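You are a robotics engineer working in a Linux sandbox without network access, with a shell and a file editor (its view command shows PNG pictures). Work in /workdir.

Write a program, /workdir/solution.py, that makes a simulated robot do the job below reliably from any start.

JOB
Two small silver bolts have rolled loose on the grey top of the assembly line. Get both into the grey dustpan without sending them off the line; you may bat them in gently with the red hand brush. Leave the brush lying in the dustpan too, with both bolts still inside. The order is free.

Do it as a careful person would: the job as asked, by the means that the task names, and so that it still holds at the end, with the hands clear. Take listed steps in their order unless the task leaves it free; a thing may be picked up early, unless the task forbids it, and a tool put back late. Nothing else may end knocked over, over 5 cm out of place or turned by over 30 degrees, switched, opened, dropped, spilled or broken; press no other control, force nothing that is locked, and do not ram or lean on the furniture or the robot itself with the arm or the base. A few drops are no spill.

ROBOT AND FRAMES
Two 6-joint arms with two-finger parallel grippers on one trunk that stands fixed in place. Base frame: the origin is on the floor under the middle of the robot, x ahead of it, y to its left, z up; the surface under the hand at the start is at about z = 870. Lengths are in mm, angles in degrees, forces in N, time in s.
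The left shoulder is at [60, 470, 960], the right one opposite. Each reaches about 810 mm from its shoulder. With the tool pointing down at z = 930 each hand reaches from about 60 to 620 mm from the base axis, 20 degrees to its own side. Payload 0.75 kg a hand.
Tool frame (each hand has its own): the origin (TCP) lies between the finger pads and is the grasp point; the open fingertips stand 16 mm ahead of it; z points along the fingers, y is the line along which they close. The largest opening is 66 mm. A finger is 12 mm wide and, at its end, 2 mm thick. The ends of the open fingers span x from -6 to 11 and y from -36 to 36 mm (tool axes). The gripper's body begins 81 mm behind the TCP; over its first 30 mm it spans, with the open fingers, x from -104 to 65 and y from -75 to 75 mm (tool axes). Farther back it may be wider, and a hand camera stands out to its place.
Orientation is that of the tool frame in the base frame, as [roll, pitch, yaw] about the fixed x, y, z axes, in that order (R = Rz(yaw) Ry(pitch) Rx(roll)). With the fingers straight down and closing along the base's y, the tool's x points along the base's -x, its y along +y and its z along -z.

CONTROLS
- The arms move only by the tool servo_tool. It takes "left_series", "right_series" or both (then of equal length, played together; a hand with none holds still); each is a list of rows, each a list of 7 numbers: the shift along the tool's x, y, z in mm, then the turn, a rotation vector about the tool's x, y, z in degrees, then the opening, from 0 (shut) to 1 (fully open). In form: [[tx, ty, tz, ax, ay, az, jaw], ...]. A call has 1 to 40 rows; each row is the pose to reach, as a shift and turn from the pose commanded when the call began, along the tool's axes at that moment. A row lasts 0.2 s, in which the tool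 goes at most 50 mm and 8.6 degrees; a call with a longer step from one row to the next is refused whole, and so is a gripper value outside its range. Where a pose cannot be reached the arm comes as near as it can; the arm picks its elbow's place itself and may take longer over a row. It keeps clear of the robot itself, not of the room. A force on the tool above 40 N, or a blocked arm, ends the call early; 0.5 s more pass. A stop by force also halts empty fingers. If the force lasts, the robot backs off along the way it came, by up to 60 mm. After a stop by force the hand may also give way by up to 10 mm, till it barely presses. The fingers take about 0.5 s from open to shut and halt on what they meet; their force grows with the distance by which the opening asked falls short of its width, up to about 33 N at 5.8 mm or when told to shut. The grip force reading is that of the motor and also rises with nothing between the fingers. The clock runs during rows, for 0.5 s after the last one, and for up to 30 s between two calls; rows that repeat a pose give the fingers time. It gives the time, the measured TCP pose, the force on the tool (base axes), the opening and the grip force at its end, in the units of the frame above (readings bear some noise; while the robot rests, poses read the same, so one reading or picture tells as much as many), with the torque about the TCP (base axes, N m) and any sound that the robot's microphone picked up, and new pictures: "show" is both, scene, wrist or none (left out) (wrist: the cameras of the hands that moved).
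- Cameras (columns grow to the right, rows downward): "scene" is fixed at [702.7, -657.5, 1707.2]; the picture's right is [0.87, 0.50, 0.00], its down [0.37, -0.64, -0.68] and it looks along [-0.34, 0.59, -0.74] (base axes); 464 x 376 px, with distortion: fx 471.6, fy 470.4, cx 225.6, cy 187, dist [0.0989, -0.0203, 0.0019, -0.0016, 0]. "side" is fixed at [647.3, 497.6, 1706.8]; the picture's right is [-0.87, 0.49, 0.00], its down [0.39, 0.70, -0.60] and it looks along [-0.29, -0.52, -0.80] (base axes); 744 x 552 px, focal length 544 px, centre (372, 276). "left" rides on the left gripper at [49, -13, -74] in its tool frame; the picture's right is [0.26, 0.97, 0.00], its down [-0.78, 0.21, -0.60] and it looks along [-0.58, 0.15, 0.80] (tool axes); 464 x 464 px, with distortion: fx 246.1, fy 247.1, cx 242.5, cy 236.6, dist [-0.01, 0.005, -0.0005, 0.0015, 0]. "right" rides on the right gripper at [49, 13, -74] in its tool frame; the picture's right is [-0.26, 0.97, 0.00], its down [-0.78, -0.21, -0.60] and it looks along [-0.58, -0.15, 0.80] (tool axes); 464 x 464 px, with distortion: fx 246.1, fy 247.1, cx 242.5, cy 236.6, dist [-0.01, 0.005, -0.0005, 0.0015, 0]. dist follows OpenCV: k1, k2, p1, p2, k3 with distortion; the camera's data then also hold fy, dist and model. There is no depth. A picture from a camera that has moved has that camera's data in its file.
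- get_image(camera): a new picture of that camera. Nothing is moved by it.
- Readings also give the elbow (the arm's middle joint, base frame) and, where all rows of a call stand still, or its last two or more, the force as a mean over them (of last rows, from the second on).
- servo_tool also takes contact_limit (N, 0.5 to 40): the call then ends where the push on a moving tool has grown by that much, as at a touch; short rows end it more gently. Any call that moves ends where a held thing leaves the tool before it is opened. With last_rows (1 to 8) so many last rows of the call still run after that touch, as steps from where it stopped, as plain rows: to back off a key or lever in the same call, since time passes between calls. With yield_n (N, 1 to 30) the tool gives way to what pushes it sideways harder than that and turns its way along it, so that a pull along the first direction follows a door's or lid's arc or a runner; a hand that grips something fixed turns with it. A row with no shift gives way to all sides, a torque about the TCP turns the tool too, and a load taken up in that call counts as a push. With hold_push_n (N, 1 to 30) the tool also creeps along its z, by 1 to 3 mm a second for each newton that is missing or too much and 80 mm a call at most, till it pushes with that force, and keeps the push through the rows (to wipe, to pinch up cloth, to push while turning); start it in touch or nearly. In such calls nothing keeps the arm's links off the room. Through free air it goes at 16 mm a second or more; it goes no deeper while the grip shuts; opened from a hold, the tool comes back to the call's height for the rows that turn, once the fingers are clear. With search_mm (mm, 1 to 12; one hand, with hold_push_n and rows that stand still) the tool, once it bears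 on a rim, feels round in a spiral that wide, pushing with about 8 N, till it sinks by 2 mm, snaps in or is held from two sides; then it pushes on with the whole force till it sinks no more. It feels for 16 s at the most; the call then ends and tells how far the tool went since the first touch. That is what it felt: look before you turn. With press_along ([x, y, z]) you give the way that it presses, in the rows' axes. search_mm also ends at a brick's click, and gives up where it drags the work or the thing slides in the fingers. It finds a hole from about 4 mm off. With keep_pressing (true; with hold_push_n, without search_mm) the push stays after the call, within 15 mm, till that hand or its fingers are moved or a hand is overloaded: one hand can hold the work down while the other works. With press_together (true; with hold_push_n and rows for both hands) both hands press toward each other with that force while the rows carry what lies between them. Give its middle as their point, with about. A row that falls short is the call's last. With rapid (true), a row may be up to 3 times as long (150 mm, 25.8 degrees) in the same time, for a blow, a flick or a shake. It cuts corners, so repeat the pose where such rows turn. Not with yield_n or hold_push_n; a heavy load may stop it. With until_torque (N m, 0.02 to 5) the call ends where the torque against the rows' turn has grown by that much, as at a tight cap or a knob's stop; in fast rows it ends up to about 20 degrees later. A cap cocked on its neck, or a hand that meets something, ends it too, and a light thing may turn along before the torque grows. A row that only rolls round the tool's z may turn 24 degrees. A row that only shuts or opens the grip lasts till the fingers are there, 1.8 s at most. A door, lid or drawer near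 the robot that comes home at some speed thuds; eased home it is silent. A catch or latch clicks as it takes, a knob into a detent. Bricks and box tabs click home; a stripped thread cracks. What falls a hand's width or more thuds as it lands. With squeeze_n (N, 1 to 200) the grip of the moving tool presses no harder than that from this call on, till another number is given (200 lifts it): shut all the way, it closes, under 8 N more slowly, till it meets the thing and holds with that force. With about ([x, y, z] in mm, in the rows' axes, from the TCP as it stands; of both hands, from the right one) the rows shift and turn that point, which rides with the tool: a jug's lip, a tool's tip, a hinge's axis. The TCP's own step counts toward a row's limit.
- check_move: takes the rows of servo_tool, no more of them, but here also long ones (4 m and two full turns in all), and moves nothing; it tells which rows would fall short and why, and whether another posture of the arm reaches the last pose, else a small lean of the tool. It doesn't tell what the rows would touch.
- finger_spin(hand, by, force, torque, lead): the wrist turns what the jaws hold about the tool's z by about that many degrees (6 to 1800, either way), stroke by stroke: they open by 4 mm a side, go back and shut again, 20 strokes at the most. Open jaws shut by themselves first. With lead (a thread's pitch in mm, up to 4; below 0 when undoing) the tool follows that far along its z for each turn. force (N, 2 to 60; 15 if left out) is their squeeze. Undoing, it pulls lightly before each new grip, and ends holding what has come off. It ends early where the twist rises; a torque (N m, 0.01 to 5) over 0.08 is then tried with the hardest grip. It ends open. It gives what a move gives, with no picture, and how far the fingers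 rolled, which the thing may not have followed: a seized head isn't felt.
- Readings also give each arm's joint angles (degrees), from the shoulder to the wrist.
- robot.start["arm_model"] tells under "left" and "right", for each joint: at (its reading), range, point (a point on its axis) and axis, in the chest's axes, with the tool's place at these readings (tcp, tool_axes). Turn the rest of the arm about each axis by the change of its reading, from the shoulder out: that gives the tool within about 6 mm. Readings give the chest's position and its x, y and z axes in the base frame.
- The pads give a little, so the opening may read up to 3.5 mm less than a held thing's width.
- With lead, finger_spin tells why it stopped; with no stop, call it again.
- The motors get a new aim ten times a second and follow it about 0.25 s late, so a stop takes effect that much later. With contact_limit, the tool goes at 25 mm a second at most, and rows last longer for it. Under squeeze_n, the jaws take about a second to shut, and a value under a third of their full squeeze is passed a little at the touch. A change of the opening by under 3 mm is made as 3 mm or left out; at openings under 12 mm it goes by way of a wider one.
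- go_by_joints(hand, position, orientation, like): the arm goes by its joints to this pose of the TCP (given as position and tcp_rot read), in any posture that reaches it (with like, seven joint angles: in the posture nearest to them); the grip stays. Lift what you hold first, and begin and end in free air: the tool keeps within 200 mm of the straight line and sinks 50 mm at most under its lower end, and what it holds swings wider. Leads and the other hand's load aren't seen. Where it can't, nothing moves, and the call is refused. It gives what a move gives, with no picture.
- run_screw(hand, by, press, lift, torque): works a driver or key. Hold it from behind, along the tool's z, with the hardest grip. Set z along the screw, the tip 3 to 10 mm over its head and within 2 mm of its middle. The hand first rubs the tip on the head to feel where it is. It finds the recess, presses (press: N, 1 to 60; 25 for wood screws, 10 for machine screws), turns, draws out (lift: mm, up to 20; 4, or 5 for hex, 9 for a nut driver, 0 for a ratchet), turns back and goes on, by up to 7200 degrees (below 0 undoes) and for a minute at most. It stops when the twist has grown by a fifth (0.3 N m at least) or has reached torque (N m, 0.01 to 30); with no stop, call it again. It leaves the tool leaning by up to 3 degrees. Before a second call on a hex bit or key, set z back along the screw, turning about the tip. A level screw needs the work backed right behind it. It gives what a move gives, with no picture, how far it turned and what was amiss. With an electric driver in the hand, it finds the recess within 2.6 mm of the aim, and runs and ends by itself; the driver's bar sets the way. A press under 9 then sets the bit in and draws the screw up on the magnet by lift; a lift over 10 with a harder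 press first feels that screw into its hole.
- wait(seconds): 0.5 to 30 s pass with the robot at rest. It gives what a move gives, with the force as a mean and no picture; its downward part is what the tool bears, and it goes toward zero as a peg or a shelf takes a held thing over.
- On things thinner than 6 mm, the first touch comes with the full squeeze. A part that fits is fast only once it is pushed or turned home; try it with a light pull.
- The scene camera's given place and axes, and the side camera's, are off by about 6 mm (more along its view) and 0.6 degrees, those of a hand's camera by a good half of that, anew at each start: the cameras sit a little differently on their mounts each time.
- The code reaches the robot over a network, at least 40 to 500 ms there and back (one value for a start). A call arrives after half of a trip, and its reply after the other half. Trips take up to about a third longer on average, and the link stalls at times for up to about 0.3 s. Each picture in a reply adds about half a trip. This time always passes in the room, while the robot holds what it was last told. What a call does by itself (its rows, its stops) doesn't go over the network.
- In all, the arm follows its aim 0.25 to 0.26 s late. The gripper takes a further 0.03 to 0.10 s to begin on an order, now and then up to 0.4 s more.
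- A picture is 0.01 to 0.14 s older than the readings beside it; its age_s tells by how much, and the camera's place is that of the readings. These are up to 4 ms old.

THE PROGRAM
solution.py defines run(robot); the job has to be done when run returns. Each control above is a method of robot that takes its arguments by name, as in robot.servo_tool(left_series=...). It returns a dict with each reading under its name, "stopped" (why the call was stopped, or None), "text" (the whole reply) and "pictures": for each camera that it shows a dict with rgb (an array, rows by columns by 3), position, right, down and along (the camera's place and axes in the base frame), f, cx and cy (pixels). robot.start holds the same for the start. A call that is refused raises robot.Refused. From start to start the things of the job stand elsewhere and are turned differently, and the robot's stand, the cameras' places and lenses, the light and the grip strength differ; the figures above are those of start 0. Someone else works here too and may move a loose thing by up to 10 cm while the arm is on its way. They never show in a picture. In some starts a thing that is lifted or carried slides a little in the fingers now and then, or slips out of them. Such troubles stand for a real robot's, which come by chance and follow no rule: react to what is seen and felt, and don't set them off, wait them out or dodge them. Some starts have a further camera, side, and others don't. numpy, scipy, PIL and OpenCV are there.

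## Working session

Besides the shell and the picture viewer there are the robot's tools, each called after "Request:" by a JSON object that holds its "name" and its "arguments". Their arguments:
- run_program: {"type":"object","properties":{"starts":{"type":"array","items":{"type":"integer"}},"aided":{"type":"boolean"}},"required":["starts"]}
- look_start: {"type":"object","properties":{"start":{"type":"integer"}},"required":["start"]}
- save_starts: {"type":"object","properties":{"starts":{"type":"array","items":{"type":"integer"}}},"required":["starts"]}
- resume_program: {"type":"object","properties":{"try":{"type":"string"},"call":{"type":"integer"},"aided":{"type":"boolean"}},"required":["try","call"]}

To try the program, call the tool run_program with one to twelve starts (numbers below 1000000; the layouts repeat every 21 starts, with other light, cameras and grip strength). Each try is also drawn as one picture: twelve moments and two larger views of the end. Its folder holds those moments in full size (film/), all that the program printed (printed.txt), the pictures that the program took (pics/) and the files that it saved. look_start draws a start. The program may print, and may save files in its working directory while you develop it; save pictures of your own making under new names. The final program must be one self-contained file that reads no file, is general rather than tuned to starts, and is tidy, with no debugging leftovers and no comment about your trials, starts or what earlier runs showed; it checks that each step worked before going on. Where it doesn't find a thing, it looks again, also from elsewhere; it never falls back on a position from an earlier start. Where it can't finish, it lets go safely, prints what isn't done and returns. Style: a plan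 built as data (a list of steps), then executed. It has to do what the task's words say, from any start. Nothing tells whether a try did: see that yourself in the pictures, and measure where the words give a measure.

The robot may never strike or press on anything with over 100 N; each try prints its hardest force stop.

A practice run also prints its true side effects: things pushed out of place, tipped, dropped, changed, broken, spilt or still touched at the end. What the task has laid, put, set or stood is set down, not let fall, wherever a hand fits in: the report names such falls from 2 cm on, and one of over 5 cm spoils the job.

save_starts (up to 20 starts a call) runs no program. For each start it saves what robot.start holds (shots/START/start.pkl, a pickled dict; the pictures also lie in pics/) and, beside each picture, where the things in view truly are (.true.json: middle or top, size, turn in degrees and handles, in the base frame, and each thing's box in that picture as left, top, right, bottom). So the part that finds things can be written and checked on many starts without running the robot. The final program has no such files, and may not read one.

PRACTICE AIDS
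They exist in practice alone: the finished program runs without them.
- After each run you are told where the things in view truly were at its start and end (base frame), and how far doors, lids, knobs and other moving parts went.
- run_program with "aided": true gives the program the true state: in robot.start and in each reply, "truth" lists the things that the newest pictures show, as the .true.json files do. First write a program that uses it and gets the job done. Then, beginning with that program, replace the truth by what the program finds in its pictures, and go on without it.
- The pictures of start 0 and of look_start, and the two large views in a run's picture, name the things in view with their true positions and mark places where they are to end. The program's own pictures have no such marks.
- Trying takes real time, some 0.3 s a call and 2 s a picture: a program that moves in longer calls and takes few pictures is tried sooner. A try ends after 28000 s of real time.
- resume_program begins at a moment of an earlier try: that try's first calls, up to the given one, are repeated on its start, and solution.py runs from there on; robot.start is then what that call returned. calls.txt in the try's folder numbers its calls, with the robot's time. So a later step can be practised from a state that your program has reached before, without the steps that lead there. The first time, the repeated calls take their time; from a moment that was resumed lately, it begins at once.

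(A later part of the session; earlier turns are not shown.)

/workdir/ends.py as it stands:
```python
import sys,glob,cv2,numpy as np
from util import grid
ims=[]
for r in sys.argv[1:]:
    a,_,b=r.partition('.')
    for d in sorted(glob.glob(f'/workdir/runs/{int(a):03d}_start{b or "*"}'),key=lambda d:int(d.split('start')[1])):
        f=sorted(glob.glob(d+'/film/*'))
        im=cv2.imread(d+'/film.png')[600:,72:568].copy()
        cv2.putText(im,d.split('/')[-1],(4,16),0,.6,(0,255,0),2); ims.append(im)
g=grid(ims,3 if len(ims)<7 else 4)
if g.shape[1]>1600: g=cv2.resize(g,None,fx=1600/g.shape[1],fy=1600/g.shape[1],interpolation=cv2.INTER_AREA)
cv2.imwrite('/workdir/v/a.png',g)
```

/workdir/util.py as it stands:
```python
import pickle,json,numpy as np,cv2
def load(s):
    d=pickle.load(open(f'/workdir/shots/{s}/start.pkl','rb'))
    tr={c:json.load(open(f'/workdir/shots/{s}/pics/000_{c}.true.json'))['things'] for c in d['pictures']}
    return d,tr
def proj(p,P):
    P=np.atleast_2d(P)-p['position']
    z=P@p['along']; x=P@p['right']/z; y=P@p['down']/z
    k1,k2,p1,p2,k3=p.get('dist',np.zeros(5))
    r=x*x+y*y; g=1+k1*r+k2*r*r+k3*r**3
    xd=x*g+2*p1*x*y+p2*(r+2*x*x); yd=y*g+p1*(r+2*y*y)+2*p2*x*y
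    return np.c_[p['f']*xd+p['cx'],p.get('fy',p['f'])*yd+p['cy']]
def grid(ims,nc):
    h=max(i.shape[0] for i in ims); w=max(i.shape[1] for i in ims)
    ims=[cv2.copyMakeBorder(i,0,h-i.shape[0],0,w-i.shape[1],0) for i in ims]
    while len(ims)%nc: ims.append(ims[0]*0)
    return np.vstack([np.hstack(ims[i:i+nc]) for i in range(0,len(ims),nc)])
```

Request:
{"name": "run_program", "arguments": {"starts": [48,69,59,50,51,60,45,47,44,58,42,80], "aided": true}}

```text
start 48: the program ran to its end; ended at 436 s after 205 calls; force stops 1, the hardest at 40 N; side effects: none; picture: runs/020_start48/film.png
truly, at the start (base frame, mm): terminal bolt middle [611.0, 215.0, 875.0], turned -136.0 degrees; dustpan middle [602.0, 50.0, 902.0], turned 0.0 degrees; terminal bolt middle [732.0, 239.0, 875.0], turned -147.0 degrees; hand brush middle [727.0, -170.0, 909.0], turned 158.0 degrees
truly, at the end (base frame, mm): terminal bolt middle [643.0, 169.0, 879.0], turned -173.0 degrees; dustpan middle [616.0, 95.0, 902.0], turned -7.0 degrees; terminal bolt middle [652.0, 145.0, 879.0], turned 178.0 degrees; hand brush middle [622.0, 25.0, 917.0], turned 57.0 degrees; wired breaker chassis middle [486.0, -636.0, 915.0], turned -89.0 degrees; wired breaker chassis middle [488.0, -756.0, 915.0], turned -89.0 degrees; wired breaker chassis middle [664.0, -518.0, 915.0], turned -91.0 degrees
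Both bolts and the brush lie in the dustpan.
pics 26 cpu 48

start 69: the program ran to its end; ended at 457 s after 229 calls; force stops 6, the hardest at 40 N; side effects: none; picture: runs/020_start69/film.png
truly, at the start (base frame, mm): terminal bolt middle [611.0, 214.0, 875.0], turned -136.0 degrees; dustpan middle [602.0, 50.0, 902.0], turned 0.0 degrees; terminal bolt middle [732.0, 238.0, 875.0], turned -147.0 degrees; hand brush middle [727.0, -170.0, 909.0], turned 158.0 degrees
truly, at the end (base frame, mm): terminal bolt middle [707.0, 116.0, 879.0], turned 136.0 degrees; dustpan middle [688.0, 68.0, 902.0], turned -1.0 degrees; terminal bolt middle [703.0, 136.0, 879.0], turned -164.0 degrees; hand brush middle [767.0, -90.0, 888.0], turned 179.0 degrees; wired breaker chassis middle [486.0, -637.0, 915.0], turned -89.0 degrees; wired breaker chassis middle [487.0, -756.0, 915.0], turned -89.0 degrees; wired breaker chassis middle [664.0, -518.0, 915.0], turned -91.0 degrees
Setback in 'find the dustpan with the right hand': the right hand's views of the dustpan do not agree
Setback in 'lay the brush in the dustpan': the right arm stopped (right hand): the force on the tool passed its limit at 40 N (the readings are from after the stop); the commanded pose is now the measured one
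Setback in 'lay the brush in the dustpan': the right arm stopped in row 6 (right hand): the force on the tool passed its limit at 40 N (the readings are from after the stop); the commanded pose is now the measured one
Setback in 'lay the brush in the dustpan': no place for the brush is within reach
Setback in 'lay the brush in the dustpan': the brush cannot be brought to the pan
Setback in 'lay the brush in the dustpan': the brush cannot be brought to the pan
Setback in 'lay the brush in the dustpan': the brush cannot be brought to the pan
Setback in 'lay the brush in the dustpan': the brush cannot be brought to the pan
Setback in 'lay the brush in the dustpan': the brush cannot be brought to the pan
Not done: lay the brush in the dustpan
pics 36 cpu 64

start 59: the program ran to its end; ended at 309 s after 152 calls; force stops 2, the hardest at 40 N; side effects: none; picture: runs/020_start59/film.png
truly, at the start (base frame, mm): terminal bolt middle [687.0, 250.0, 875.0], turned -11.0 degrees; dustpan middle [628.0, -18.0, 902.0], turned 161.0 degrees; terminal bolt middle [760.0, 189.0, 875.0], turned -101.0 degrees; hand brush middle [553.0, -306.0, 909.0], turned 165.0 degrees
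truly, at the end (base frame, mm): terminal bolt middle [587.0, 51.0, 879.0], turned -38.0 degrees; dustpan middle [629.0, -17.0, 902.0], turned 161.0 degrees; terminal bolt middle [630.0, 62.0, 879.0], turned -93.0 degrees; hand brush middle [618.0, 3.0, 912.0], turned -151.0 degrees; wired breaker chassis middle [436.0, -687.0, 915.0], turned -89.0 degrees; wired breaker chassis middle [614.0, -568.0, 915.0], turned -91.0 degrees; wired breaker chassis middle [437.0, -806.0, 915.0], turned -89.0 degrees
Setback in 'put the other bolt in the dustpan': the left arm stopped (left hand): the force on the tool passed its limit at 40 N (the readings are from after the stop); the commanded pose is now the measured one
Both bolts and the brush lie in the dustpan.
pics 23 cpu 30

start 50: the program ran to its end; ended at 331 s after 133 calls; force stops 0; side effects: none; picture: runs/020_start50/film.png
truly, at the start (base frame, mm): terminal bolt middle [540.0, 199.0, 875.0], turned -31.0 degrees; dustpan middle [552.0, 50.0, 902.0], turned 0.0 degrees; terminal bolt middle [614.0, 203.0, 875.0], turned -56.0 degrees; hand brush middle [646.0, -208.0, 909.0], turned 22.0 degrees
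truly, at the end (base frame, mm): terminal bolt middle [588.0, 101.0, 879.0], turned -123.0 degrees; dustpan middle [550.0, 51.0, 902.0], turned -1.0 degrees; terminal bolt middle [569.0, 113.0, 879.0], turned -12.0 degrees; hand brush middle [656.0, -1.0, 897.0], turned 100.0 degrees; wired breaker chassis middle [436.0, -636.0, 915.0], turned -89.0 degrees; wired breaker chassis middle [614.0, -518.0, 915.0], turned -91.0 degrees; wired breaker chassis middle [438.0, -756.0, 915.0], turned -89.0 degrees; wired breaker chassis middle [618.0, -636.0, 915.0], turned -91.0 degrees
Both bolts and the brush lie in the dustpan.
pics 26 cpu 59

start 51: the program ran to its end; ended at 322 s after 125 calls; force stops 0; side effects: none; picture: runs/020_start51/film.png
truly, at the start (base frame, mm): terminal bolt middle [571.0, 308.0, 875.0], turned 143.0 degrees; dustpan middle [609.0, 52.0, 902.0], turned 164.0 degrees; terminal bolt middle [662.0, 298.0, 875.0], turned -18.0 degrees; hand brush middle [518.0, -289.0, 909.0], turned 16.0 degrees
truly, at the end (base frame, mm): terminal bolt middle [603.0, 45.0, 879.0], turned 141.0 degrees; dustpan middle [609.0, 52.0, 902.0], turned 164.0 degrees; terminal bolt middle [573.0, -7.0, 879.0], turned -39.0 degrees; hand brush middle [527.0, 46.0, 913.0], turned 43.0 degrees; wired breaker chassis middle [436.0, -687.0, 915.0], turned -89.0 degrees; wired breaker chassis middle [614.0, -568.0, 915.0], turned -91.0 degrees; wired breaker chassis middle [437.0, -806.0, 915.0], turned -89.0 degrees
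Both bolts and the brush lie in the dustpan.
pics 23 cpu 32

start 60: the program ran to its end; ended at 397 s after 168 calls; force stops 9, the hardest at 40 N; side effects: none; picture: runs/020_start60/film.png
truly, at the start (base frame, mm): terminal bolt middle [330.0, 293.0, 875.0], turned -56.0 degrees; dustpan middle [564.0, 65.0, 902.0], turned -84.0 degrees; terminal bolt middle [506.0, 363.0, 875.0], turned 144.0 degrees; hand brush middle [390.0, -166.0, 909.0], turned 5.0 degrees; wired breaker chassis middle [336.0, -586.0, 915.0], turned -89.0 degrees; wired breaker chassis middle [514.0, -468.0, 915.0], turned -91.0 degrees; wired breaker chassis middle [338.0, -706.0, 915.0], turned -89.0 degrees; wired breaker chassis middle [518.0, -586.0, 915.0], turned -91.0 degrees; wired breaker chassis middle [515.0, -703.0, 915.0], turned -89.0 degrees
truly, at the end (base frame, mm): terminal bolt middle [614.0, -14.0, 879.0], turned -38.0 degrees; dustpan middle [564.0, 65.0, 902.0], turned -84.0 degrees; terminal bolt middle [504.0, 52.0, 879.0], turned 106.0 degrees; hand brush middle [579.0, 46.0, 912.0], turned -132.0 degrees; wired breaker chassis middle [336.0, -586.0, 915.0], turned -89.0 degrees; wired breaker chassis middle [514.0, -468.0, 915.0], turned -91.0 degrees; wired breaker chassis middle [518.0, -586.0, 915.0], turned -91.0 degrees; wired breaker chassis middle [338.0, -706.0, 915.0], turned -89.0 degrees; wired breaker chassis middle [515.0, -703.0, 915.0], turned -89.0 degrees
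Setback in 'lay the brush in the dustpan': the right arm stopped (right hand): the force on the tool passed its limit at 40 N (the readings are from after the stop); the commanded pose is now the measured one
Both bolts and the brush lie in the dustpan.
pics 25 cpu 44

start 45: the program ran to its end; ended at 312 s after 137 calls; force stops 0; side effects: none; picture: runs/020_start45/film.png
truly, at the start (base frame, mm): terminal bolt middle [508.0, 264.0, 875.0], turned -87.0 degrees; dustpan middle [520.0, -10.0, 902.0], turned -2.0 degrees; terminal bolt middle [642.0, 301.0, 875.0], turned -6.0 degrees; hand brush middle [737.0, -258.0, 909.0], turned -153.0 degrees
truly, at the end (base frame, mm): terminal bolt middle [596.0, 56.0, 879.0], turned -68.0 degrees; dustpan middle [520.0, -10.0, 902.0], turned -2.0 degrees; terminal bolt middle [546.0, 55.0, 879.0], turned -1.0 degrees; hand brush middle [582.0, 14.0, 913.0], turned -121.0 degrees; wired breaker chassis middle [486.0, -687.0, 915.0], turned -89.0 degrees
Both bolts and the brush lie in the dustpan.
pics 22 cpu 41

start 47: the program ran to its end; ended at 283 s after 117 calls; force stops 0; side effects: none; picture: runs/020_start47/film.png
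truly, at the start (base frame, mm): terminal bolt middle [453.0, 274.0, 875.0], turned 2.0 degrees; dustpan middle [452.0, 100.0, 902.0], turned 0.0 degrees; terminal bolt middle [528.0, 273.0, 875.0], turned -103.0 degrees; hand brush middle [456.0, -169.0, 909.0], turned 128.0 degrees
truly, at the end (base frame, mm): terminal bolt middle [504.0, 172.0, 879.0], turned -49.0 degrees; dustpan middle [452.0, 100.0, 902.0], turned 0.0 degrees; terminal bolt middle [476.0, 139.0, 879.0], turned -38.0 degrees; hand brush middle [533.0, 124.0, 913.0], turned -120.0 degrees; wired breaker chassis middle [336.0, -586.0, 915.0], turned -89.0 degrees; wired breaker chassis middle [514.0, -468.0, 915.0], turned -91.0 degrees; wired breaker chassis middle [338.0, -706.0, 915.0], turned -89.0 degrees; wired breaker chassis middle [518.0, -586.0, 915.0], turned -91.0 degrees; wired breaker chassis middle [515.0, -703.0, 915.0], turned -89.0 degrees
Both bolts and the brush lie in the dustpan.
pics 23 cpu 50

start 44: the program ran to its end; ended at 307 s after 129 calls; force stops 0; side effects: none; picture: runs/020_start44/film.png
truly, at the start (base frame, mm): terminal bolt middle [628.0, 144.0, 875.0], turned -4.0 degrees; dustpan middle [524.0, -30.0, 902.0], turned 5.0 degrees; terminal bolt middle [690.0, 319.0, 875.0], turned 86.0 degrees; hand brush middle [638.0, -286.0, 909.0], turned 155.0 degrees
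truly, at the end (base frame, mm): terminal bolt middle [535.0, 20.0, 879.0], turned -79.0 degrees; dustpan middle [524.0, -30.0, 902.0], turned 5.0 degrees; terminal bolt middle [559.0, 49.0, 879.0], turned 112.0 degrees; hand brush middle [584.0, -1.0, 913.0], turned -115.0 degrees; wired breaker chassis middle [436.0, -687.0, 915.0], turned -89.0 degrees; wired breaker chassis middle [614.0, -568.0, 915.0], turned -91.0 degrees
Both bolts and the brush lie in the dustpan.
pics 22 cpu 43

start 58: the program ran to its end; ended at 349 s after 135 calls; force stops 0; side effects: none; picture: runs/020_start58/film.png
truly, at the start (base frame, mm): terminal bolt middle [498.0, 244.0, 875.0], turned 54.0 degrees; dustpan middle [564.0, -15.0, 902.0], turned -1.0 degrees; terminal bolt middle [642.0, 317.0, 875.0], turned 74.0 degrees; hand brush middle [563.0, -304.0, 909.0], turned 155.0 degrees
truly, at the end (base frame, mm): terminal bolt middle [599.0, 38.0, 879.0], turned -17.0 degrees; dustpan middle [564.0, -15.0, 902.0], turned -1.0 degrees; terminal bolt middle [592.0, 64.0, 879.0], turned -11.0 degrees; hand brush middle [643.0, 8.0, 913.0], turned -121.0 degrees; wired breaker chassis middle [386.0, -687.0, 915.0], turned -89.0 degrees; wired breaker chassis middle [564.0, -568.0, 915.0], turned -91.0 degrees; wired breaker chassis middle [568.0, -686.0, 915.0], turned -92.0 degrees; wired breaker chassis middle [387.0, -806.0, 915.0], turned -89.0 degrees
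Both bolts and the brush lie in the dustpan.
pics 24 cpu 45

start 42: the program ran to its end; ended at 283 s after 121 calls; force stops 0; side effects: none; picture: runs/020_start42/film.png
truly, at the start (base frame, mm): terminal bolt middle [554.0, 283.0, 875.0], turned 167.0 degrees; dustpan middle [560.0, -15.0, 902.0], turned 85.0 degrees; terminal bolt middle [525.0, 202.0, 875.0], turned -139.0 degrees; hand brush middle [403.0, -360.0, 909.0], turned 47.0 degrees
truly, at the end (base frame, mm): terminal bolt middle [559.0, -1.0, 879.0], turned 137.0 degrees; dustpan middle [560.0, -15.0, 902.0], turned 85.0 degrees; terminal bolt middle [601.0, 25.0, 879.0], turned 144.0 degrees; hand brush middle [495.0, 10.0, 912.0], turned 38.0 degrees; wired breaker chassis middle [336.0, -687.0, 915.0], turned -89.0 degrees; wired breaker chassis middle [514.0, -568.0, 915.0], turned -91.0 degrees; wired breaker chassis middle [518.0, -686.0, 915.0], turned -92.0 degrees; wired breaker chassis middle [337.0, -806.0, 915.0], turned -89.0 degrees
Both bolts and the brush lie in the dustpan.
pics 23 cpu 44

start 80: the program ran to its end; ended at 298 s after 140 calls; force stops 3, the hardest at 40 N; side effects: none; picture: runs/020_start80/film.png
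truly, at the start (base frame, mm): terminal bolt middle [687.0, 250.0, 875.0], turned -11.0 degrees; dustpan middle [628.0, -18.0, 902.0], turned 161.0 degrees; terminal bolt middle [760.0, 189.0, 875.0], turned -101.0 degrees; hand brush middle [554.0, -306.0, 909.0], turned 165.0 degrees
truly, at the end (base frame, mm): terminal bolt middle [595.0, 48.0, 879.0], turned -38.0 degrees; dustpan middle [628.0, -18.0, 902.0], turned 161.0 degrees; terminal bolt middle [585.0, -73.0, 879.0], turned -131.0 degrees; hand brush middle [616.0, -1.0, 912.0], turned -150.0 degrees; wired breaker chassis middle [436.0, -686.0, 915.0], turned -89.0 degrees; wired breaker chassis middle [614.0, -568.0, 915.0], turned -91.0 degrees; wired breaker chassis middle [438.0, -806.0, 915.0], turned -89.0 degrees
Setback in 'put the other bolt in the dustpan': the left arm stopped (left hand): the force on the tool passed its limit at 40 N (the readings are from after the stop); the commanded pose is now the measured one
Both bolts and the brush lie in the dustpan.
pics 22 cpu 27
```

```bash
cd /workdir && for s in 48 69; do echo == $s; grep -v " move \| study \| ease \| grip " runs/020_start$s/dev.txt | cut -c1-190 | grep -v "look #\|TRUTH terminal" | head -75; done
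```

```text
== 48
[0 0] TRUTH dustpan [602.  50. 902.] 0
[0 0] TRUTH hand brush [ 727. -170.  909.] 158
[13 21] find_pan 0.69 n71 (654,53,0 y-7)
[15 26] find_pan 0.77 n92 (652,38,0 y-5) d 15.4
[17 30] find_pan 0.81 n90 (654,40,0 y-4) d 13.7
[20 40] find_pan 0.78 n101 (648,43,0 y-4) d 11.7
[22 45] find_pan 0.70 n78 (652,41,0 y-5) d 12.4
[22 45] measure_offsets right off [-0.3  0.1  0.1 -2.5  0.6 -4.4] cam [ 1.9  2.  -4.3 -0.1 -0.  -0.1] mount [-1.5 -2.3  4.1] pan (647,37,0 y-1) misfit [1.  0.5 0.5 0.4] scores [0.77, 0.81, 0
[24 55] plan_carry cost 219 [ 642. -152.   57.] lean 48 roll 10 open 66 q [ 39.  50.  49. -42.  56.  88.] u 94 place (695,47,3 y-133) in pan (48,12,3 y-132)
[24 55] plan_carry cost 167 [ 762. -203.   64.] lean 57 roll 40 open 54 q [ 24.  59.  34. -18.  32.  80.] u -36 place (633,-280,0 y90) in pan (-6,-317,0 y91)
[27 73] find_pan 0.78 n95 (643,50,0 y-2) d 13.6
[29 78] find_pan 0.81 n79 (643,41,0 y-0) d 6.1
[31 86] find_pan 0.75 n82 (641,51,0 y-2) d 15.2
[33 91] find_pan 0.68 n77 (644,50,0 y-1) d 13.9
[33 91] measure_offsets left off [-0.5  0.  -0.1 -0.7 -1.2 -2.4] cam [ 5.  -2.2  3.7  0.  -0.1 -0. ] mount [-1.9  1.3 -1.5] pan (641,42,0 y0) misfit [1.1 1.4 0.5 0.6] scores [0.78, 0.81, 0.7
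[33 91] plan_bolt_grasp (743,222,0 y-150) cost 64 [736. 223.  14.] lean 44 roll -7 open 48 q [-24.  57.  41.  28.  45. -48.]
[33 91] plan_bolt_grasp (618,200,0 y48) cost 46 [619. 206.  13.] lean 12 roll -7 open 48 q [-21.  54.  37.  -9.  82. -90.]
[35 99] plan_bolt_grasp (617,204,0 y49) cost 43 [618. 209.  13.] lean 12 roll -7 open 48 q [-21.  53.  39.  -9.  81. -91.]
[39 110] plan_bolt_grasp (622,201,0 y-137) cost 50 [623. 208.  12.] lean 21 roll -7 open 51 q [-18.  55.  38. -19.  81. -87.]
[49 128] plan_bolt_release cost 57 [625. 107.  31.] lean 30 roll 0 open 26 q [-37.  56.  35.  20.  67. -38.] in pan [-20.   70.   19.1]
[54 146] find_pan 0.77 n94 (644,33,0 y-1) d 4.2
[66 162] let_go [625. 107.  31.] lean 30 roll 0 open 26 q [-37.  56.  35.  20.  67. -38.]
[75 174] find_pan 0.80 n107 (646,39,0 y-1) d 2.1
[75 174] plan_bolt_grasp (741,223,0 y-147) cost 65 [735. 223.  14.] lean 44 roll -7 open 48 q [-25.  57.  41.  30.  47. -52.]
[77 178] plan_bolt_grasp (741,225,0 y-151) cost 59 [735. 225.  14.] lean 44 roll -7 open 45 q [-25.  59.  38.  32.  50. -55.]
[79 183] plan_bolt_grasp (739,222,0 y-151) cost 60 [733. 222.  14.] lean 44 roll -7 open 48 q [-24.  55.  45.  27.  43. -47.]
[89 200] plan_bolt_release cost 102 [633.  89.  31.] lean 35 roll 0 open 22 q [-39.  58.  32.  24.  64. -41.] in pan [-10.   50.   18.9]
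[94 214] find_pan 0.78 n87 (645,34,0 y-1) d 5.1
[105 229] let_go [633.  89.  31.] lean 35 roll 0 open 22 q [-39.  58.  32.  24.  64. -41.]
[114 241] find_pan 0.82 n109 (646,39,0 y-1) d 0.2
[117 249] plan_carry cost 229 [ 642. -151.   57.] lean 48 roll 10 open 66 q [ 39.  50.  49. -42.  56.  88.] u 94 place (694,50,3 y-133) in pan (48,12,3 y-132)
[117 249] plan_carry cost 130 [ 670. -163.   57.] lean 45 roll 10 open 66 q [ 36.  56.  36. -35.  60.  78.] u 64 place (558,-280,0 y120) in pan (-80,-321,0 y121)
[135 280] STOP stopped (right hand): the force on the tool passed its limit at 40 N (the readings are from after the stop); the commanded pose is elbows 82.2 29.1
[135 280] __init__ SETBACK the right arm stopped (right hand): the force on the tool passed its limit at 40 N (the readings are from afte
[153 310] let_go [ 528. -226.   60.] lean 45 roll 10 open 66 q [ 43.  37.  70. -44.  79. 124.]
[155 317] TRUTH hand brush [ 545. -271.  888.] 112
[155 317] plan_carry cost inf 
[155 317] plan_carry cost 116 [ 541. -325.   20.] lean 30 roll 0 open 54 q [ 6. 38. 70. 32. 80. 73.] u -37 place (664,-250,18 y90 up0.00) in pan (26,-288,18 y91 up0.00)
[173 355] let_go [ 598. -287.   26.] lean 30 roll 11 open 54 q [10. 37. 71. 33. 59. 89.]
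[175 362] TRUTH hand brush [ 620. -237.  888.] 93
[175 362] plan_carry cost 170 [ 598. -332.   22.] lean 40 roll 0 open 54 q [  1.  44.  62.  44.  76. -96.] u -83 place (662,-54,57 y59 up0.00) in pan (19,-93,57 y60 up0.00)
[187 392] TRUTH dustpan [616.  95. 902.] -7
[187 392] TRUTH hand brush [569. -58. 993.] 65
[187 392] find_pan 0.79 n104 (659,77,0 y-8) d 40.5
[187 392] check_hold [-0.  -0.   0.   0.  30.7 -0. ] match 0.86 droop 0 truth tilt [88]
[200 417] let_go [563. -40.  81.] lean 46 roll 0 open 54 q [ 38.  38.  66.  22.  33. -22.]
[203 420] TRUTH hand brush [622.  25. 917.] 57
[203 420] find_pan 0.67 n66 (661,74,0 y-8) d 3.6
== 69
[0 0] TRUTH dustpan [602.  50. 902.] 0
[0 0] TRUTH hand brush [ 727. -170.  909.] 158
[14 21] find_pan 0.72 n74 (650,54,0 y-7)
[16 26] find_pan 0.79 n93 (646,37,0 y-5) d 16.9
[18 31] find_pan 0.77 n85 (651,38,0 y-4) d 16.0
[21 41] TRUTH dustpan [687.  64. 902.] -1
[21 41] find_pan 0.80 n113 (724,46,0 y-6) d 75.4
[23 50] find_pan 0.79 n90 (731,49,0 y-5) d 7.3
[23 50] measure_offsets right off [-0.6  1.2 -0.1 -5.  -0.2 -0.5] cam [-16.1  27.7  -7.    0.9   0.6  -0. ] mount [ 0.   2.1 -2.3] pan (689,47,0 y-4) misfit [1.7 3.7 2.9 4. ] scores [0.79, 0
[25 54] find_pan 0.77 n88 (749,51,0 y-5) d 25.2
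[25 54] measure_offsets right off [-0.3  1.7 -0.8 -6.8 -0.5  0.6] cam [-9.4 21.1 -7.  -0.9  0.   0. ] mount [-0.3  1.9 -2.4] pan (702,45,0 y-5) misfit [4.3 5.3 3.5 6.7] scores [0.79, 0.77, 0
[27 60] find_pan 0.81 n92 (724,57,0 y-4) d 11.3
[27 60] measure_offsets right off [-0.4  1.8 -0.5 -4.8 -1.2 -0.6] cam [-13.4  28.3  -9.7   0.6   0.5  -0. ] mount [-0.3  2.4 -3. ] pan (692,55,0 y-4) misfit [2.9 5.  1.2 7.2] scores [0.79, 0
[29 64] find_pan 0.82 n98 (726,44,0 y-7) d 2.3
[29 64] measure_offsets right off [-0.6  1.1 -1.1 -5.4  1.4 -0.4] cam [-22.2  28.9  -1.1   0.2  -0.8   0. ] mount [-0.4  2.1 -2.7] pan (699,54,0 y-5) misfit [1.5 4.6 1.5 4.2] scores [0.79, 0
[31 70] find_pan 0.66 n69 (783,54,0 y-8) d 59.6
[31 70] measure_offsets right off [-0.   1.2 -1.3 -2.9  1.  -3.9] cam [-7.1 -1.7 -1.4  0.3  0.1 -0. ] mount [-1.   1.7 -2.7] pan (723,53,0 y-2) misfit [12.5  2.9  4.3  6.4] scores [0.79, 0.8
[31 70] __init__ SETBACK the right hand's views of the dustpan do not agree
[37 82] find_pan 0.79 n84 (737,49,0 y-3)
[41 91] find_pan 0.80 n103 (737,51,0 y-3) d 1.6
[45 99] find_pan 0.81 n109 (738,44,0 y-2) d 5.1
[48 109] find_pan 0.80 n105 (730,56,0 y-3) d 10.1
[52 117] find_pan 0.79 n100 (736,51,0 y-3) d 1.9
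[52 117] measure_offsets right off [-0.3 -0.2  0.5 -2.7  0.7 -4.6] cam [ 0.4 -1.8  1.5 -0.  -0.  -0.1] mount [-0.9  1.9 -3.1] pan (729,45,0 y-2) misfit [0.3 0.3 0.2 0.4] scores [0.8, 0.81, 0
[56 126] plan_carry cost inf 
[56 126] plan_carry cost 161 [ 759. -205.   64.] lean 54 roll 40 open 54 q [23. 60. 32. -9. 34. 71.] u -37 place (627,-250,0 y90) in pan (-91,-299,0 y92)
[59 144] find_pan 0.79 n102 (717,61,0 y-2) d 19.5
[61 149] find_pan 0.81 n71 (722,64,0 y-2) d 20.2
[64 158] find_pan 0.76 n81 (718,59,0 y-4) d 17.6
[66 164] find_pan 0.71 n84 (718,62,0 y-3) d 20.6
[66 164] measure_offsets left off [-0.6 -0.1  0.  -0.4 -0.9 -2.4] cam [-4.   4.3  3.3  0.1 -0.  -0. ] mount [ 4.3 -3.9 -3.2] pan (724,57,0 y-2) misfit [0.6 0.8 0.4 0.3] scores [0.79, 0.81, 0
[66 164] plan_bolt_grasp (737,220,0 y-147) cost 68 [733. 225.  17.] lean 47 roll 0 open 57 q [-12.  58.  41. -36.  47.  56.]
[66 164] plan_bolt_grasp (616,195,0 y178) cost 8 [616. 195.  18.] lean 16 roll 0 open 37 q [-27.  48.  49.   8.  70. -26.]
[68 172] plan_bolt_grasp (616,200,0 y-136) cost 23 [613. 198.  18.] lean 30 roll 0 open 45 q [-33.  47.  54.  29.  68. -70.]
[70 177] plan_bolt_grasp (616,198,0 y45) cost 19 [613. 196.  18.] lean 30 roll 0 open 45 q [-34.  48.  52.  30.  70. -71.]
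[77 188] plan_bolt_release cost 145 [715. 109.  41.] lean 50 roll 0 open 23 q [-28.  58.  38.   0.  35.   3.] in pan [-10.   60.   31.2]
[84 206] find_pan 0.77 n94 (727,42,0 y-2) d 3.2
[92 220] let_go [715. 109.  41.] lean 50 roll 0 open 23 q [-28.  58.  38.   0.  35.   3.]
[98 231] find_pan 0.79 n100 (728,46,0 y-2) d 1.5
[98 231] plan_bolt_grasp (737,221,0 y-149) cost 70 [733. 226.  17.] lean 47 roll 0 open 57 q [-11.  59.  38. -37.  50.  58.]
[100 235] plan_bolt_grasp (738,222,0 y-147) cost 69 [734. 227.  17.] lean 47 roll 0 open 57 q [-11.  59.  39. -36.  49.  57.]
[102 239] plan_bolt_grasp (741,220,0 y-153) cost 76 [737. 225.  17.] lean 47 roll 0 open 58 q [-12.  59.  39. -35.  48.  54.]
[113 259] plan_bolt_release cost 269 [694. 119.  54.] lean 50 roll 0 open 48 q [-32.  51.  48.  26.  36. -32.] in pan [-30.   70.   43.5]
[117 271] find_pan 0.78 n103 (726,42,0 y-2) d 4.4
[125 286] let_go [694. 119.  54.] lean 50 roll 0 open 48 q [-32.  51.  48.  26.  36. -32.]
[129 292] find_pan 0.78 n101 (728,46,0 y-2) d 0.0
[132 299] plan_carry cost inf 
[132 299] plan_carry cost 161 [ 760. -204.   64.] lean 57 roll 40 open 54 q [ 24.  59.  35. -18.  31.  80.] u -36 place (600,-250,-0 y90) in pan (-117,-301,-0 y92)
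[142 324] STOP stopped (right hand): the force on the tool passed its limit at 40 N (the readings are from after the stop); the commanded pose is elbows 68.5 34.1
[142 324] __init__ SETBACK the right arm stopped (right hand): the force on the tool passed its limit at 40 N (the readings are from afte
[145 327] STOP stopped (right hand): the force on the tool passed its limit at 40 N (the readings are from after the stop); the commanded pose is elbows 68.5 32.7
[145 327] __init__ SETBACK the right arm stopped (right hand): the force on the tool passed its limit at 40 N (the readings are from afte
[148 329] STOP stopped (right hand): the force on the tool passed its limit at 40 N (the readings are from after the stop); the commanded pose is elbows 68.5 31.4
[148 329] __init__ SETBACK the right arm stopped (right hand): the force on the tool passed its limit at 40 N (the readings are from afte
[151 332] STOP stopped (right hand): the force on the tool passed its limit at 40 N (the readings are from after the stop); the commanded pose is elbows 68.5 30.4
[151 332] __init__ SETBACK the right arm stopped (right hand): the force on the tool passed its limit at 40 N (the readings are from afte
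[160 341] STOP stopped (right hand): the force on the tool passed its limit at 40 N (the readings are from after the stop); the commanded pose is elbows 68.4 27.4
[160 341] __init__ SETBACK the right arm stopped (right hand): the force on the tool passed its limit at 40 N (the readings are from afte
[165 346] STOP stopped in row 6 (right hand): the force on the tool passed its limit at 40 N (the readings are from after the stop); the commande elbows 68.4 31.4
[165 346] __init__ SETBACK the right arm stopped in row 6 (right hand): the force on the tool passed its limit at 40 N (the readings are 
[185 375] let_go [ 757. -199.   70.] lean 57 roll 40 open 54 q [ 24.  58.  35. -19.  31.  82.]
[185 375] __init__ SETBACK no place for the brush is within reach
[193 388] TRUTH hand brush [767. -90. 888.] 179
[193 388] plan_carry cost inf 
[193 388] __init__ SETBACK the brush cannot be brought to the pan
[202 403] plan_carry cost inf 
[202 403] __init__ SETBACK the brush cannot be brought to the pan
[210 420] plan_carry cost inf 
[210 420] __init__ SETBACK the brush cannot be brought to the pan
[216 431] plan_carry cost inf 
[216 431] __init__ SETBACK the brush cannot be brought to the pan
[221 437] plan_carry cost inf 
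[221 437] __init__ SETBACK the brush cannot be brought to the pan
```

```bash
cd /workdir && python3 ends.py 20
```

```text
(no output)
```

View /workdir/v/a.png

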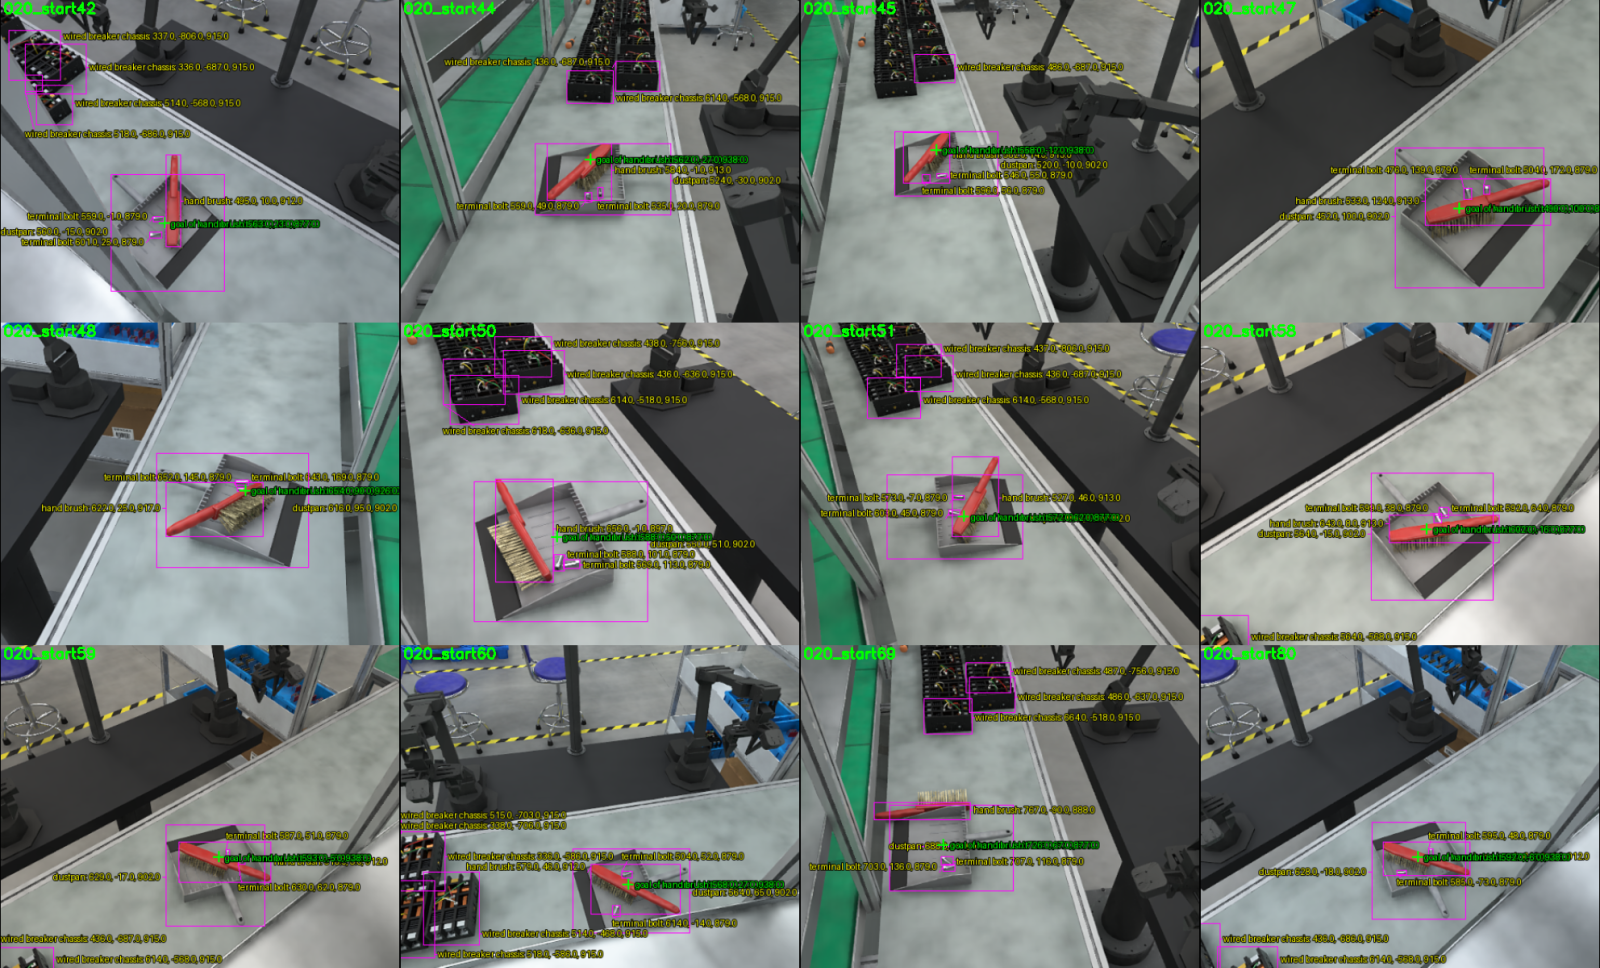

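```bash
cd /workdir && sed -n 1,42p runs/020_start69/dev.txt | cut -c1-150; echo; grep -n "TRUTH dustpan" runs/*/dev.txt | awk -F: '{c[$1]++; l[$1]=l[$1]" | "$3} END{for(k in c) if(c[k]>1) print k, l[k]}' | sort | cut -c1-220; grep -B9 -A2 "TRUTH dustpan \[659" runs/016_start27/dev.txt | cut -c1-170
```

```text
[0 0] TRUTH terminal bolt [611. 214. 875.] -136
[0 0] TRUTH dustpan [602.  50. 902.] 0
[0 0] TRUTH terminal bolt [732. 238. 875.] -147
[0 0] TRUTH hand brush [ 727. -170.  909.] 158
[1 1] move l to [232. 677. 243.] err [0. 0. 0.] rot 0.0 w 66.0 el 96.1 F 4 T
[4 5] move r to [279. -78. 269.] err [-1.6 -1.8  7.2] rot 1.0 w 66.0 el 37.6 F 14 T
[6 10] move l to [290. 450. 270.] err [-0.3 -1.  -0.5] rot 0.4 w 66.0 el 96.8 F 10
[13 21] move r to [ 437. -101.  222.] err [-1.4  0.2  0.7] rot 0.3 w 66.0 el 59.9 F 27
[14 21] look #0 right discover_pan lean 22
[14 21] find_pan 0.72 n74 (650,54,0 y-7)
[15 26] move r to [530. -68. 161.] err [-2.1  0.1 -2.1] rot 0.5 w 66.0 el 63.3 F 5
[16 26] look #1 right calibrate lean 38
[16 26] find_pan 0.79 n93 (646,37,0 y-5) d 16.9
[17 31] move r to [572. -78. 139.] err [0.9 0.2 0.1] rot 0.3 w 66.0 el 59.4 F 14
[18 31] look #2 right calibrate lean 47
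[18 31] find_pan 0.77 n85 (651,38,0 y-4) d 16.0
[20 41] move r to [527. -25. 139.] err [-0.7 -0.  -0.8] rot 0.3 w 66.0 el 60.4 F 19
[21 41] TRUTH dustpan [687.  64. 902.] -1
[21 41] look #3 right calibrate lean 47
[21 41] find_pan 0.80 n113 (724,46,0 y-6) d 75.4
[22 50] move r to [589. -73. 148.] err [1.8 0.3 0.6] rot 0.3 w 66.0 el 51.8 F 3
[23 50] look #4 right calibrate lean 42
[23 50] find_pan 0.79 n90 (731,49,0 y-5) d 7.3
[23 50] measure_offsets right off [-0.6  1.2 -0.1 -5.  -0.2 -0.5] cam [-16.1  27.7  -7.    0.9   0.6  -0. ] mount [ 0.   2.1 -2.3] pan (689,47,0 y-4) 
[24 54] move r to [616. -80. 134.] err [1.9 0.8 1.3] rot 0.3 w 66.0 el 57.5 F 5
[25 54] look #5 right calibrate lean 45
[25 54] find_pan 0.77 n88 (749,51,0 y-5) d 25.2
[25 54] measure_offsets right off [-0.3  1.7 -0.8 -6.8 -0.5  0.6] cam [-9.4 21.1 -7.  -0.9  0.   0. ] mount [-0.3  1.9 -2.4] pan (702,45,0 y-5) misfit
[26 60] move r to [581. -49. 122.] err [-0.2 -0.6 -3.9] rot 0.6 w 66.0 el 59.8 F 15
[27 60] look #6 right calibrate lean 48
[27 60] find_pan 0.81 n92 (724,57,0 y-4) d 11.3
[27 60] measure_offsets right off [-0.4  1.8 -0.5 -4.8 -1.2 -0.6] cam [-13.4  28.3  -9.7   0.6   0.5  -0. ] mount [-0.3  2.4 -3. ] pan (692,55,0 y-4) 
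[28 64] move r to [ 621. -142.  142.] err [-1.2 -0.6  0.8] rot 0.2 w 66.0 el 52.6 F 27
[29 64] look #7 right calibrate lean 47
[29 64] find_pan 0.82 n98 (726,44,0 y-7) d 2.3
[29 64] measure_offsets right off [-0.6  1.1 -1.1 -5.4  1.4 -0.4] cam [-22.2  28.9  -1.1   0.2  -0.8   0. ] mount [-0.4  2.1 -2.7] pan (699,54,0 y-5) 
[30 70] move r to [551. -15. 172.] err [-1.1  0.3 -2.8] rot 0.6 w 66.0 el 53.2 F 13
[31 70] look #8 right calibrate lean 39
[31 70] find_pan 0.66 n69 (783,54,0 y-8) d 59.6
[31 70] measure_offsets right off [-0.   1.2 -1.3 -2.9  1.  -3.9] cam [-7.1 -1.7 -1.4  0.3  0.1 -0. ] mount [-1.   1.7 -2.7] pan (723,53,0 y-2) misfit
[31 70] __init__ SETBACK the right hand's views of the dustpan do not agree
[32 76] move l to [290. 449. 270.] err [-3.4 -0.8  1.8] rot 0.4 w 66.0 el 97.0 F 2 T

runs/010_start11/dev.txt  | [0 0] TRUTH dustpan [482. -61. 902.] -12 | [21 44] TRUTH dustpan [462. -59. 902.] -17
runs/014_start27/dev.txt  | [0 0] TRUTH dustpan [602.  50. 902.] 0 | [131 288] TRUTH dustpan [612.  58. 902.] -2
runs/016_start27/dev.txt  | [0 0] TRUTH dustpan [602.  50. 902.] 0 | [14 33] TRUTH dustpan [659.  63. 902.] 0
runs/016_start6/dev.txt  | [0 0] TRUTH dustpan [602.  50. 902.] 0 | [124 293] TRUTH dustpan [603.  58. 902.] 0
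runs/020_start48/dev.txt  | [0 0] TRUTH dustpan [602.  50. 902.] 0 | [187 392] TRUTH dustpan [616.  95. 902.] -7
runs/020_start69/dev.txt  | [0 0] TRUTH dustpan [602.  50. 902.] 0 | [21 41] TRUTH dustpan [687.  64. 902.] -1
[4 5] move r to [280. -74. 249.] err [-0.3 -1.2  7. ] rot 1.1 w 66.1 el 44.7 F 27 T
[6 11] move l to [290. 450. 270.] err [-3.9  0.5  6. ] rot 1.2 w 66.1 el 96.5 F 14
[9 18] move r to [ 437. -101.  222.] err [0.8 0.1 0.9] rot 0.2 w 66.1 el 59.1 F 27
[10 18] look #0 right discover_pan lean 22
[10 18] find_pan 0.67 n72 (662,86,0 y-11)
[11 24] move r to [537. -47. 148.] err [-0.1 -1.5 -3.2] rot 0.6 w 66.1 el 63.3 F 5
[12 24] look #1 right calibrate lean 41
[12 24] find_pan 0.71 n84 (648,52,0 y-6) d 37.1
[13 33] move r to [583. -57. 127.] err [-0.9 -0.7  0. ] rot 0.4 w 66.1 el 56.8 F 20
[14 33] TRUTH dustpan [659.  63. 902.] 0
[14 33] look #2 right calibrate lean 51
[14 33] find_pan 0.78 n90 (708,50,0 y-5) d 57.6
```

```bash
cd /workdir && awk -F'[][ ]' '$2>=118' runs/020_start48/dev.txt | cut -c1-150 | grep -v "find_pan\|study" | head -90; sed -n 17,23p runs/020_start69/calls.txt | cut -c1-250
```

```text
[118 257] move r to [ 611. -161.  133.] err [-0.5  0.   3. ] rot 0.2 w 65.9 el 51.9 F 22
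[119 257] look #19 right take_brush lean 45
[121 263] move r to [ 658. -175.  107.] err [-1.   0.8 -0.1] rot 0.4 w 65.9 el 40.3 F 3
[123 267] move r to [ 664. -168.   85.] err [0.1 0.3 1.1] rot 0.3 w 65.9 el 36.8 F 25
[125 271] move r to [ 671. -160.   57.] err [ 0.5 -0.1  0. ] rot 0.1 w 65.9 el 33.3 F 23
[126 273] grip r 0 -> 37.1 z 60.2 F 32
[129 275] move r to [ 668. -163.   86.] err [-0.2  1.3 -3.9] rot 0.7 w 37.1 el 32.2 F 31
[132 278] move r to [ 663. -165.  107.] err [ 0.5  1.3 -3.9] rot 0.5 w 36.7 el 31.1 F 18
[135 280] STOP stopped (right hand): the force on the tool passed its limit at 40 N (the readings are from after the stop); the commanded pose is elbo
[135 280] __init__ SETBACK the right arm stopped (right hand): the force on the tool passed its limit at 40 N (the readings are from afte
[144 296] move r to [ 528. -226.  106.] err [2.3 1.  0.5] rot 0.7 w 35.6 el 65.3 F 27
[145 298] move r to [ 528. -226.   90.] err [1.  0.3 2.9] rot 0.6 w 35.6 el 67.5 F 5
[146 300] move r to [ 528. -226.   76.] err [1.3 2.  2.2] rot 0.7 w 35.6 el 68.6 F 4
[147 301] move r to [ 528. -226.   60.] err [-0.4  2.3  3.4] rot 1.0 w 35.6 el 70.9 F 11 T
[148 303] move r to [ 528. -226.   56.] err [-0.5  2.2  6.1] rot 0.9 w 35.6 el 70.8 F 20 T
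[149 304] ease z 62.3 F [-1.0, -2.2, -0.9]
[150 305] grip r 43 -> 42.5 z 62.8 F 2
[151 306] grip r 66 -> 65.5 z 62.9 F 1
[152 308] move r to [ 522. -227.   93.] err [-0.5  0.   0.1] rot 0.2 w 65.5 el 70.4 F 9 T
[153 310] move r to [ 522. -226.  123.] err [-0.8  1.5 -0.8] rot 0.1 w 65.5 el 66.7 F 8
[153 310] let_go [ 528. -226.   60.] lean 45 roll 10 open 66 q [ 43.  37.  70. -44.  79. 124.]
[154 317] move r to [ 481. -309.  263.] err [-0.8  0.3  1.1] rot 0.2 w 65.5 el 51.1 F 17
[155 317] TRUTH hand brush [ 545. -271.  888.] 112
[155 317] look #20 right sight_brush lean 6
[155 317] plan_carry cost inf 
[155 317] plan_carry cost 116 [ 541. -325.   20.] lean 30 roll 0 open 54 q [ 6. 38. 70. 32. 80. 73.] u -37 place (664,-250,18 y90 up0.00) in pan (26,-
[156 326] move r to [ 553. -357.  125.] err [-0.2 -0.4 -2.9] rot 0.5 w 65.5 el 52.8 F 7
[157 326] look #21 right take_brush lean 30
[158 328] move r to [ 538. -323.   70.] err [-0.9  0.   1.4] rot 0.6 w 53.6 el 67.1 F 25
[159 330] move r to [ 538. -323.   48.] err [-0.4 -1.4  0.9] rot 0.3 w 53.6 el 68.8 F 7
[160 332] move r to [ 538. -323.   20.] err [-1.  -0.6 -0.2] rot 0.3 w 53.6 el 71.7 F 7
[161 333] grip r 0 -> 21.6 z 19.0 F 6
[162 336] move r to [ 537. -323.  111.] err [ 0.8 -2.4 -1.2] rot 0.9 w 21.6 el 61.4 F 11
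[163 338] move r to [ 538. -326.  133.] err [ 0.8 -1.2 -0.7] rot 0.3 w 21.6 el 57.5 F 11
[164 340] move r to [ 598. -287.  122.] err [-0.1 -3.9 -1.5] rot 0.9 w 21.6 el 59.3 F 6
[165 342] move r to [ 598. -287.   92.] err [-0.2 -0.6 -4.9] rot 0.6 w 21.6 el 64.6 F 6
[166 344] move r to [ 598. -287.   42.] err [ 0.5 -0.7  1.1] rot 0.6 w 21.6 el 69.6 F 6
[167 346] move r to [ 598. -287.   26.] err [ 1.2 -0.7  2.2] rot 0.4 w 21.6 el 70.9 F 8 T
[168 347] move r to [ 598. -287.   22.] err [2.  0.5 5.2] rot 0.6 w 21.6 el 71.2 F 6 T
[169 348] ease z 27.8 F [-19.2, -3.6, -3.0]
[170 350] grip r 29 -> 28.4 z 27.6 F 2
[171 351] grip r 54 -> 53.6 z 28.1 F 13
[172 353] move r to [ 595. -285.   58.] err [-0.3 -1.5 -1. ] rot 0.7 w 53.6 el 70.7 F 8 T
[173 355] move r to [ 595. -287.  120.] err [ 1.  -0.6 -1.7] rot 0.3 w 53.6 el 62.3 F 10
[173 355] let_go [ 598. -287.   26.] lean 30 roll 11 open 54 q [10. 37. 71. 33. 59. 89.]
[174 362] move r to [ 497. -294.  249.] err [-0.6 -1.8  2. ] rot 0.3 w 65.5 el 60.4 F 11
[175 362] TRUTH hand brush [ 620. -237.  888.] 93
[175 362] look #22 right sight_brush lean 14
[175 362] plan_carry cost 170 [ 598. -332.   22.] lean 40 roll 0 open 54 q [  1.  44.  62.  44.  76. -96.] u -83 place (662,-54,57 y59 up0.00) in pan 
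[176 370] move r to [ 592. -377.  127.] err [-1.3 -0.  -1.5] rot 0.6 w 65.5 el 52.9 F 24
[177 370] look #23 right take_brush lean 40
[178 372] move r to [ 597. -327.   72.] err [-0.8  1.3  1.1] rot 0.3 w 53.6 el 59.0 F 8
[179 373] move r to [ 597. -327.   50.] err [ 0.4 -0.3 -0.8] rot 0.3 w 53.6 el 60.8 F 6
[180 375] move r to [ 597. -327.   22.] err [ 0.3 -0.5 -1.2] rot 0.1 w 53.6 el 63.2 F 7
[181 376] grip r 0 -> 21.6 z 20.5 F 5
[182 379] move r to [ 597. -327.  113.] err [-0.1 -3.5 -2.3] rot 1.0 w 21.6 el 53.0 F 11
[183 382] move r to [ 565. -332.  192.] err [ 0.1 -1.3 -1.1] rot 0.3 w 21.6 el 52.7 F 10
[184 387] move r to [ 501. -131.  238.] err [-0.1 -0.7 -1.8] rot 0.3 w 21.6 el 45.1 F 24
[186 392] move r to [ 529. -113.  183.] err [-1.3  1.3 -2.1] rot 0.6 w 21.6 el 44.2 F 9
[187 392] TRUTH terminal bolt [643. 169. 879.] -173
[187 392] TRUTH dustpan [616.  95. 902.] -7
[187 392] TRUTH terminal bolt [651. 143. 879.] 171
[187 392] TRUTH hand brush [569. -58. 993.] 65
[187 392] look #24 left watch_pan lean 32
[187 392] check_hold [-0.  -0.   0.   0.  30.7 -0. ] match 0.86 droop 0 truth tilt [88]
[188 396] move r to [ 495. -133.  244.] err [-0.2 -1.5  1.4] rot 0.4 w 21.6 el 44.5 F 15
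[189 399] move r to [559. -43. 182.] err [-1.7 -0.7 -1.9] rot 0.6 w 21.6 el 52.7 F 3
[190 401] move r to [563. -40. 127.] err [-1.4  2.2  7.5] rot 0.8 w 21.6 el 59.7 F 9
[191 403] move r to [563. -40.  97.] err [0.9 0.  3.5] rot 0.3 w 21.6 el 63.3 F 7
[192 405] move r to [563. -40.  81.] err [ 0.7 -0.9  3.5] rot 0.4 w 21.6 el 65.6 F 8 T
[193 406] move r to [563. -40.  77.] err [0.1 0.3 4.8] rot 0.5 w 21.6 el 65.8 F 7 T
[194 408] move r to [563. -40.  73.] err [1.  0.8 4.5] rot 0.4 w 21.6 el 65.9 F 8 T
[195 409] move r to [563. -40.  69.] err [0.3 0.4 3.8] rot 0.5 w 21.6 el 66.7 F 7 T
[196 410] move r to [563. -40.  65.] err [0.4 0.8 3.2] rot 0.3 w 21.6 el 66.8 F 5 T
[197 412] grip r 29 -> 28.4 z 66.3 F 7
[198 413] grip r 54 -> 54.4 z 66.3 F 3
[199 415] move r to [563. -39.  96.] err [-0.5 -2.  -4.3] rot 0.6 w 54.4 el 64.5 F 9 T
[200 417] move r to [563. -41. 117.] err [ 0.2 -0.1 -4.2] rot 0.3 w 54.4 el 61.6 F 9
[200 417] let_go [563. -40.  81.] lean 46 roll 0 open 54 q [ 38.  38.  66.  22.  33. -22.]
[201 418] move r to [563. -41. 142.] err [ 1.  -0.3 -2.9] rot 0.3 w 65.9 el 57.1 F 9
[202 420] move r to [532. -46. 161.] err [0.8 0.8 2.6] rot 0.6 w 65.9 el 55.6 F 17
[203 420] TRUTH hand brush [622.  25. 917.] 57
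[203 420] look #25 right inspect_pan lean 39
[204 429] move l to [290. 450. 270.] err [ 0.9 -1.3 -1.9] rot 0.3 w 65.9 el 98.4 F 15
[205 436] move r to [ 290. -450.  270.] err [-0.2  0.2 -0.4] rot 0.3 w 65.9 el 96.9 F 13
17 31.3 s servo_tool
18 31.4 s get_image
19 36.1 s servo_tool
20 40.8 s servo_tool
21 40.8 s get_image
22 49.9 s servo_tool
23 49.9 s get_image
```

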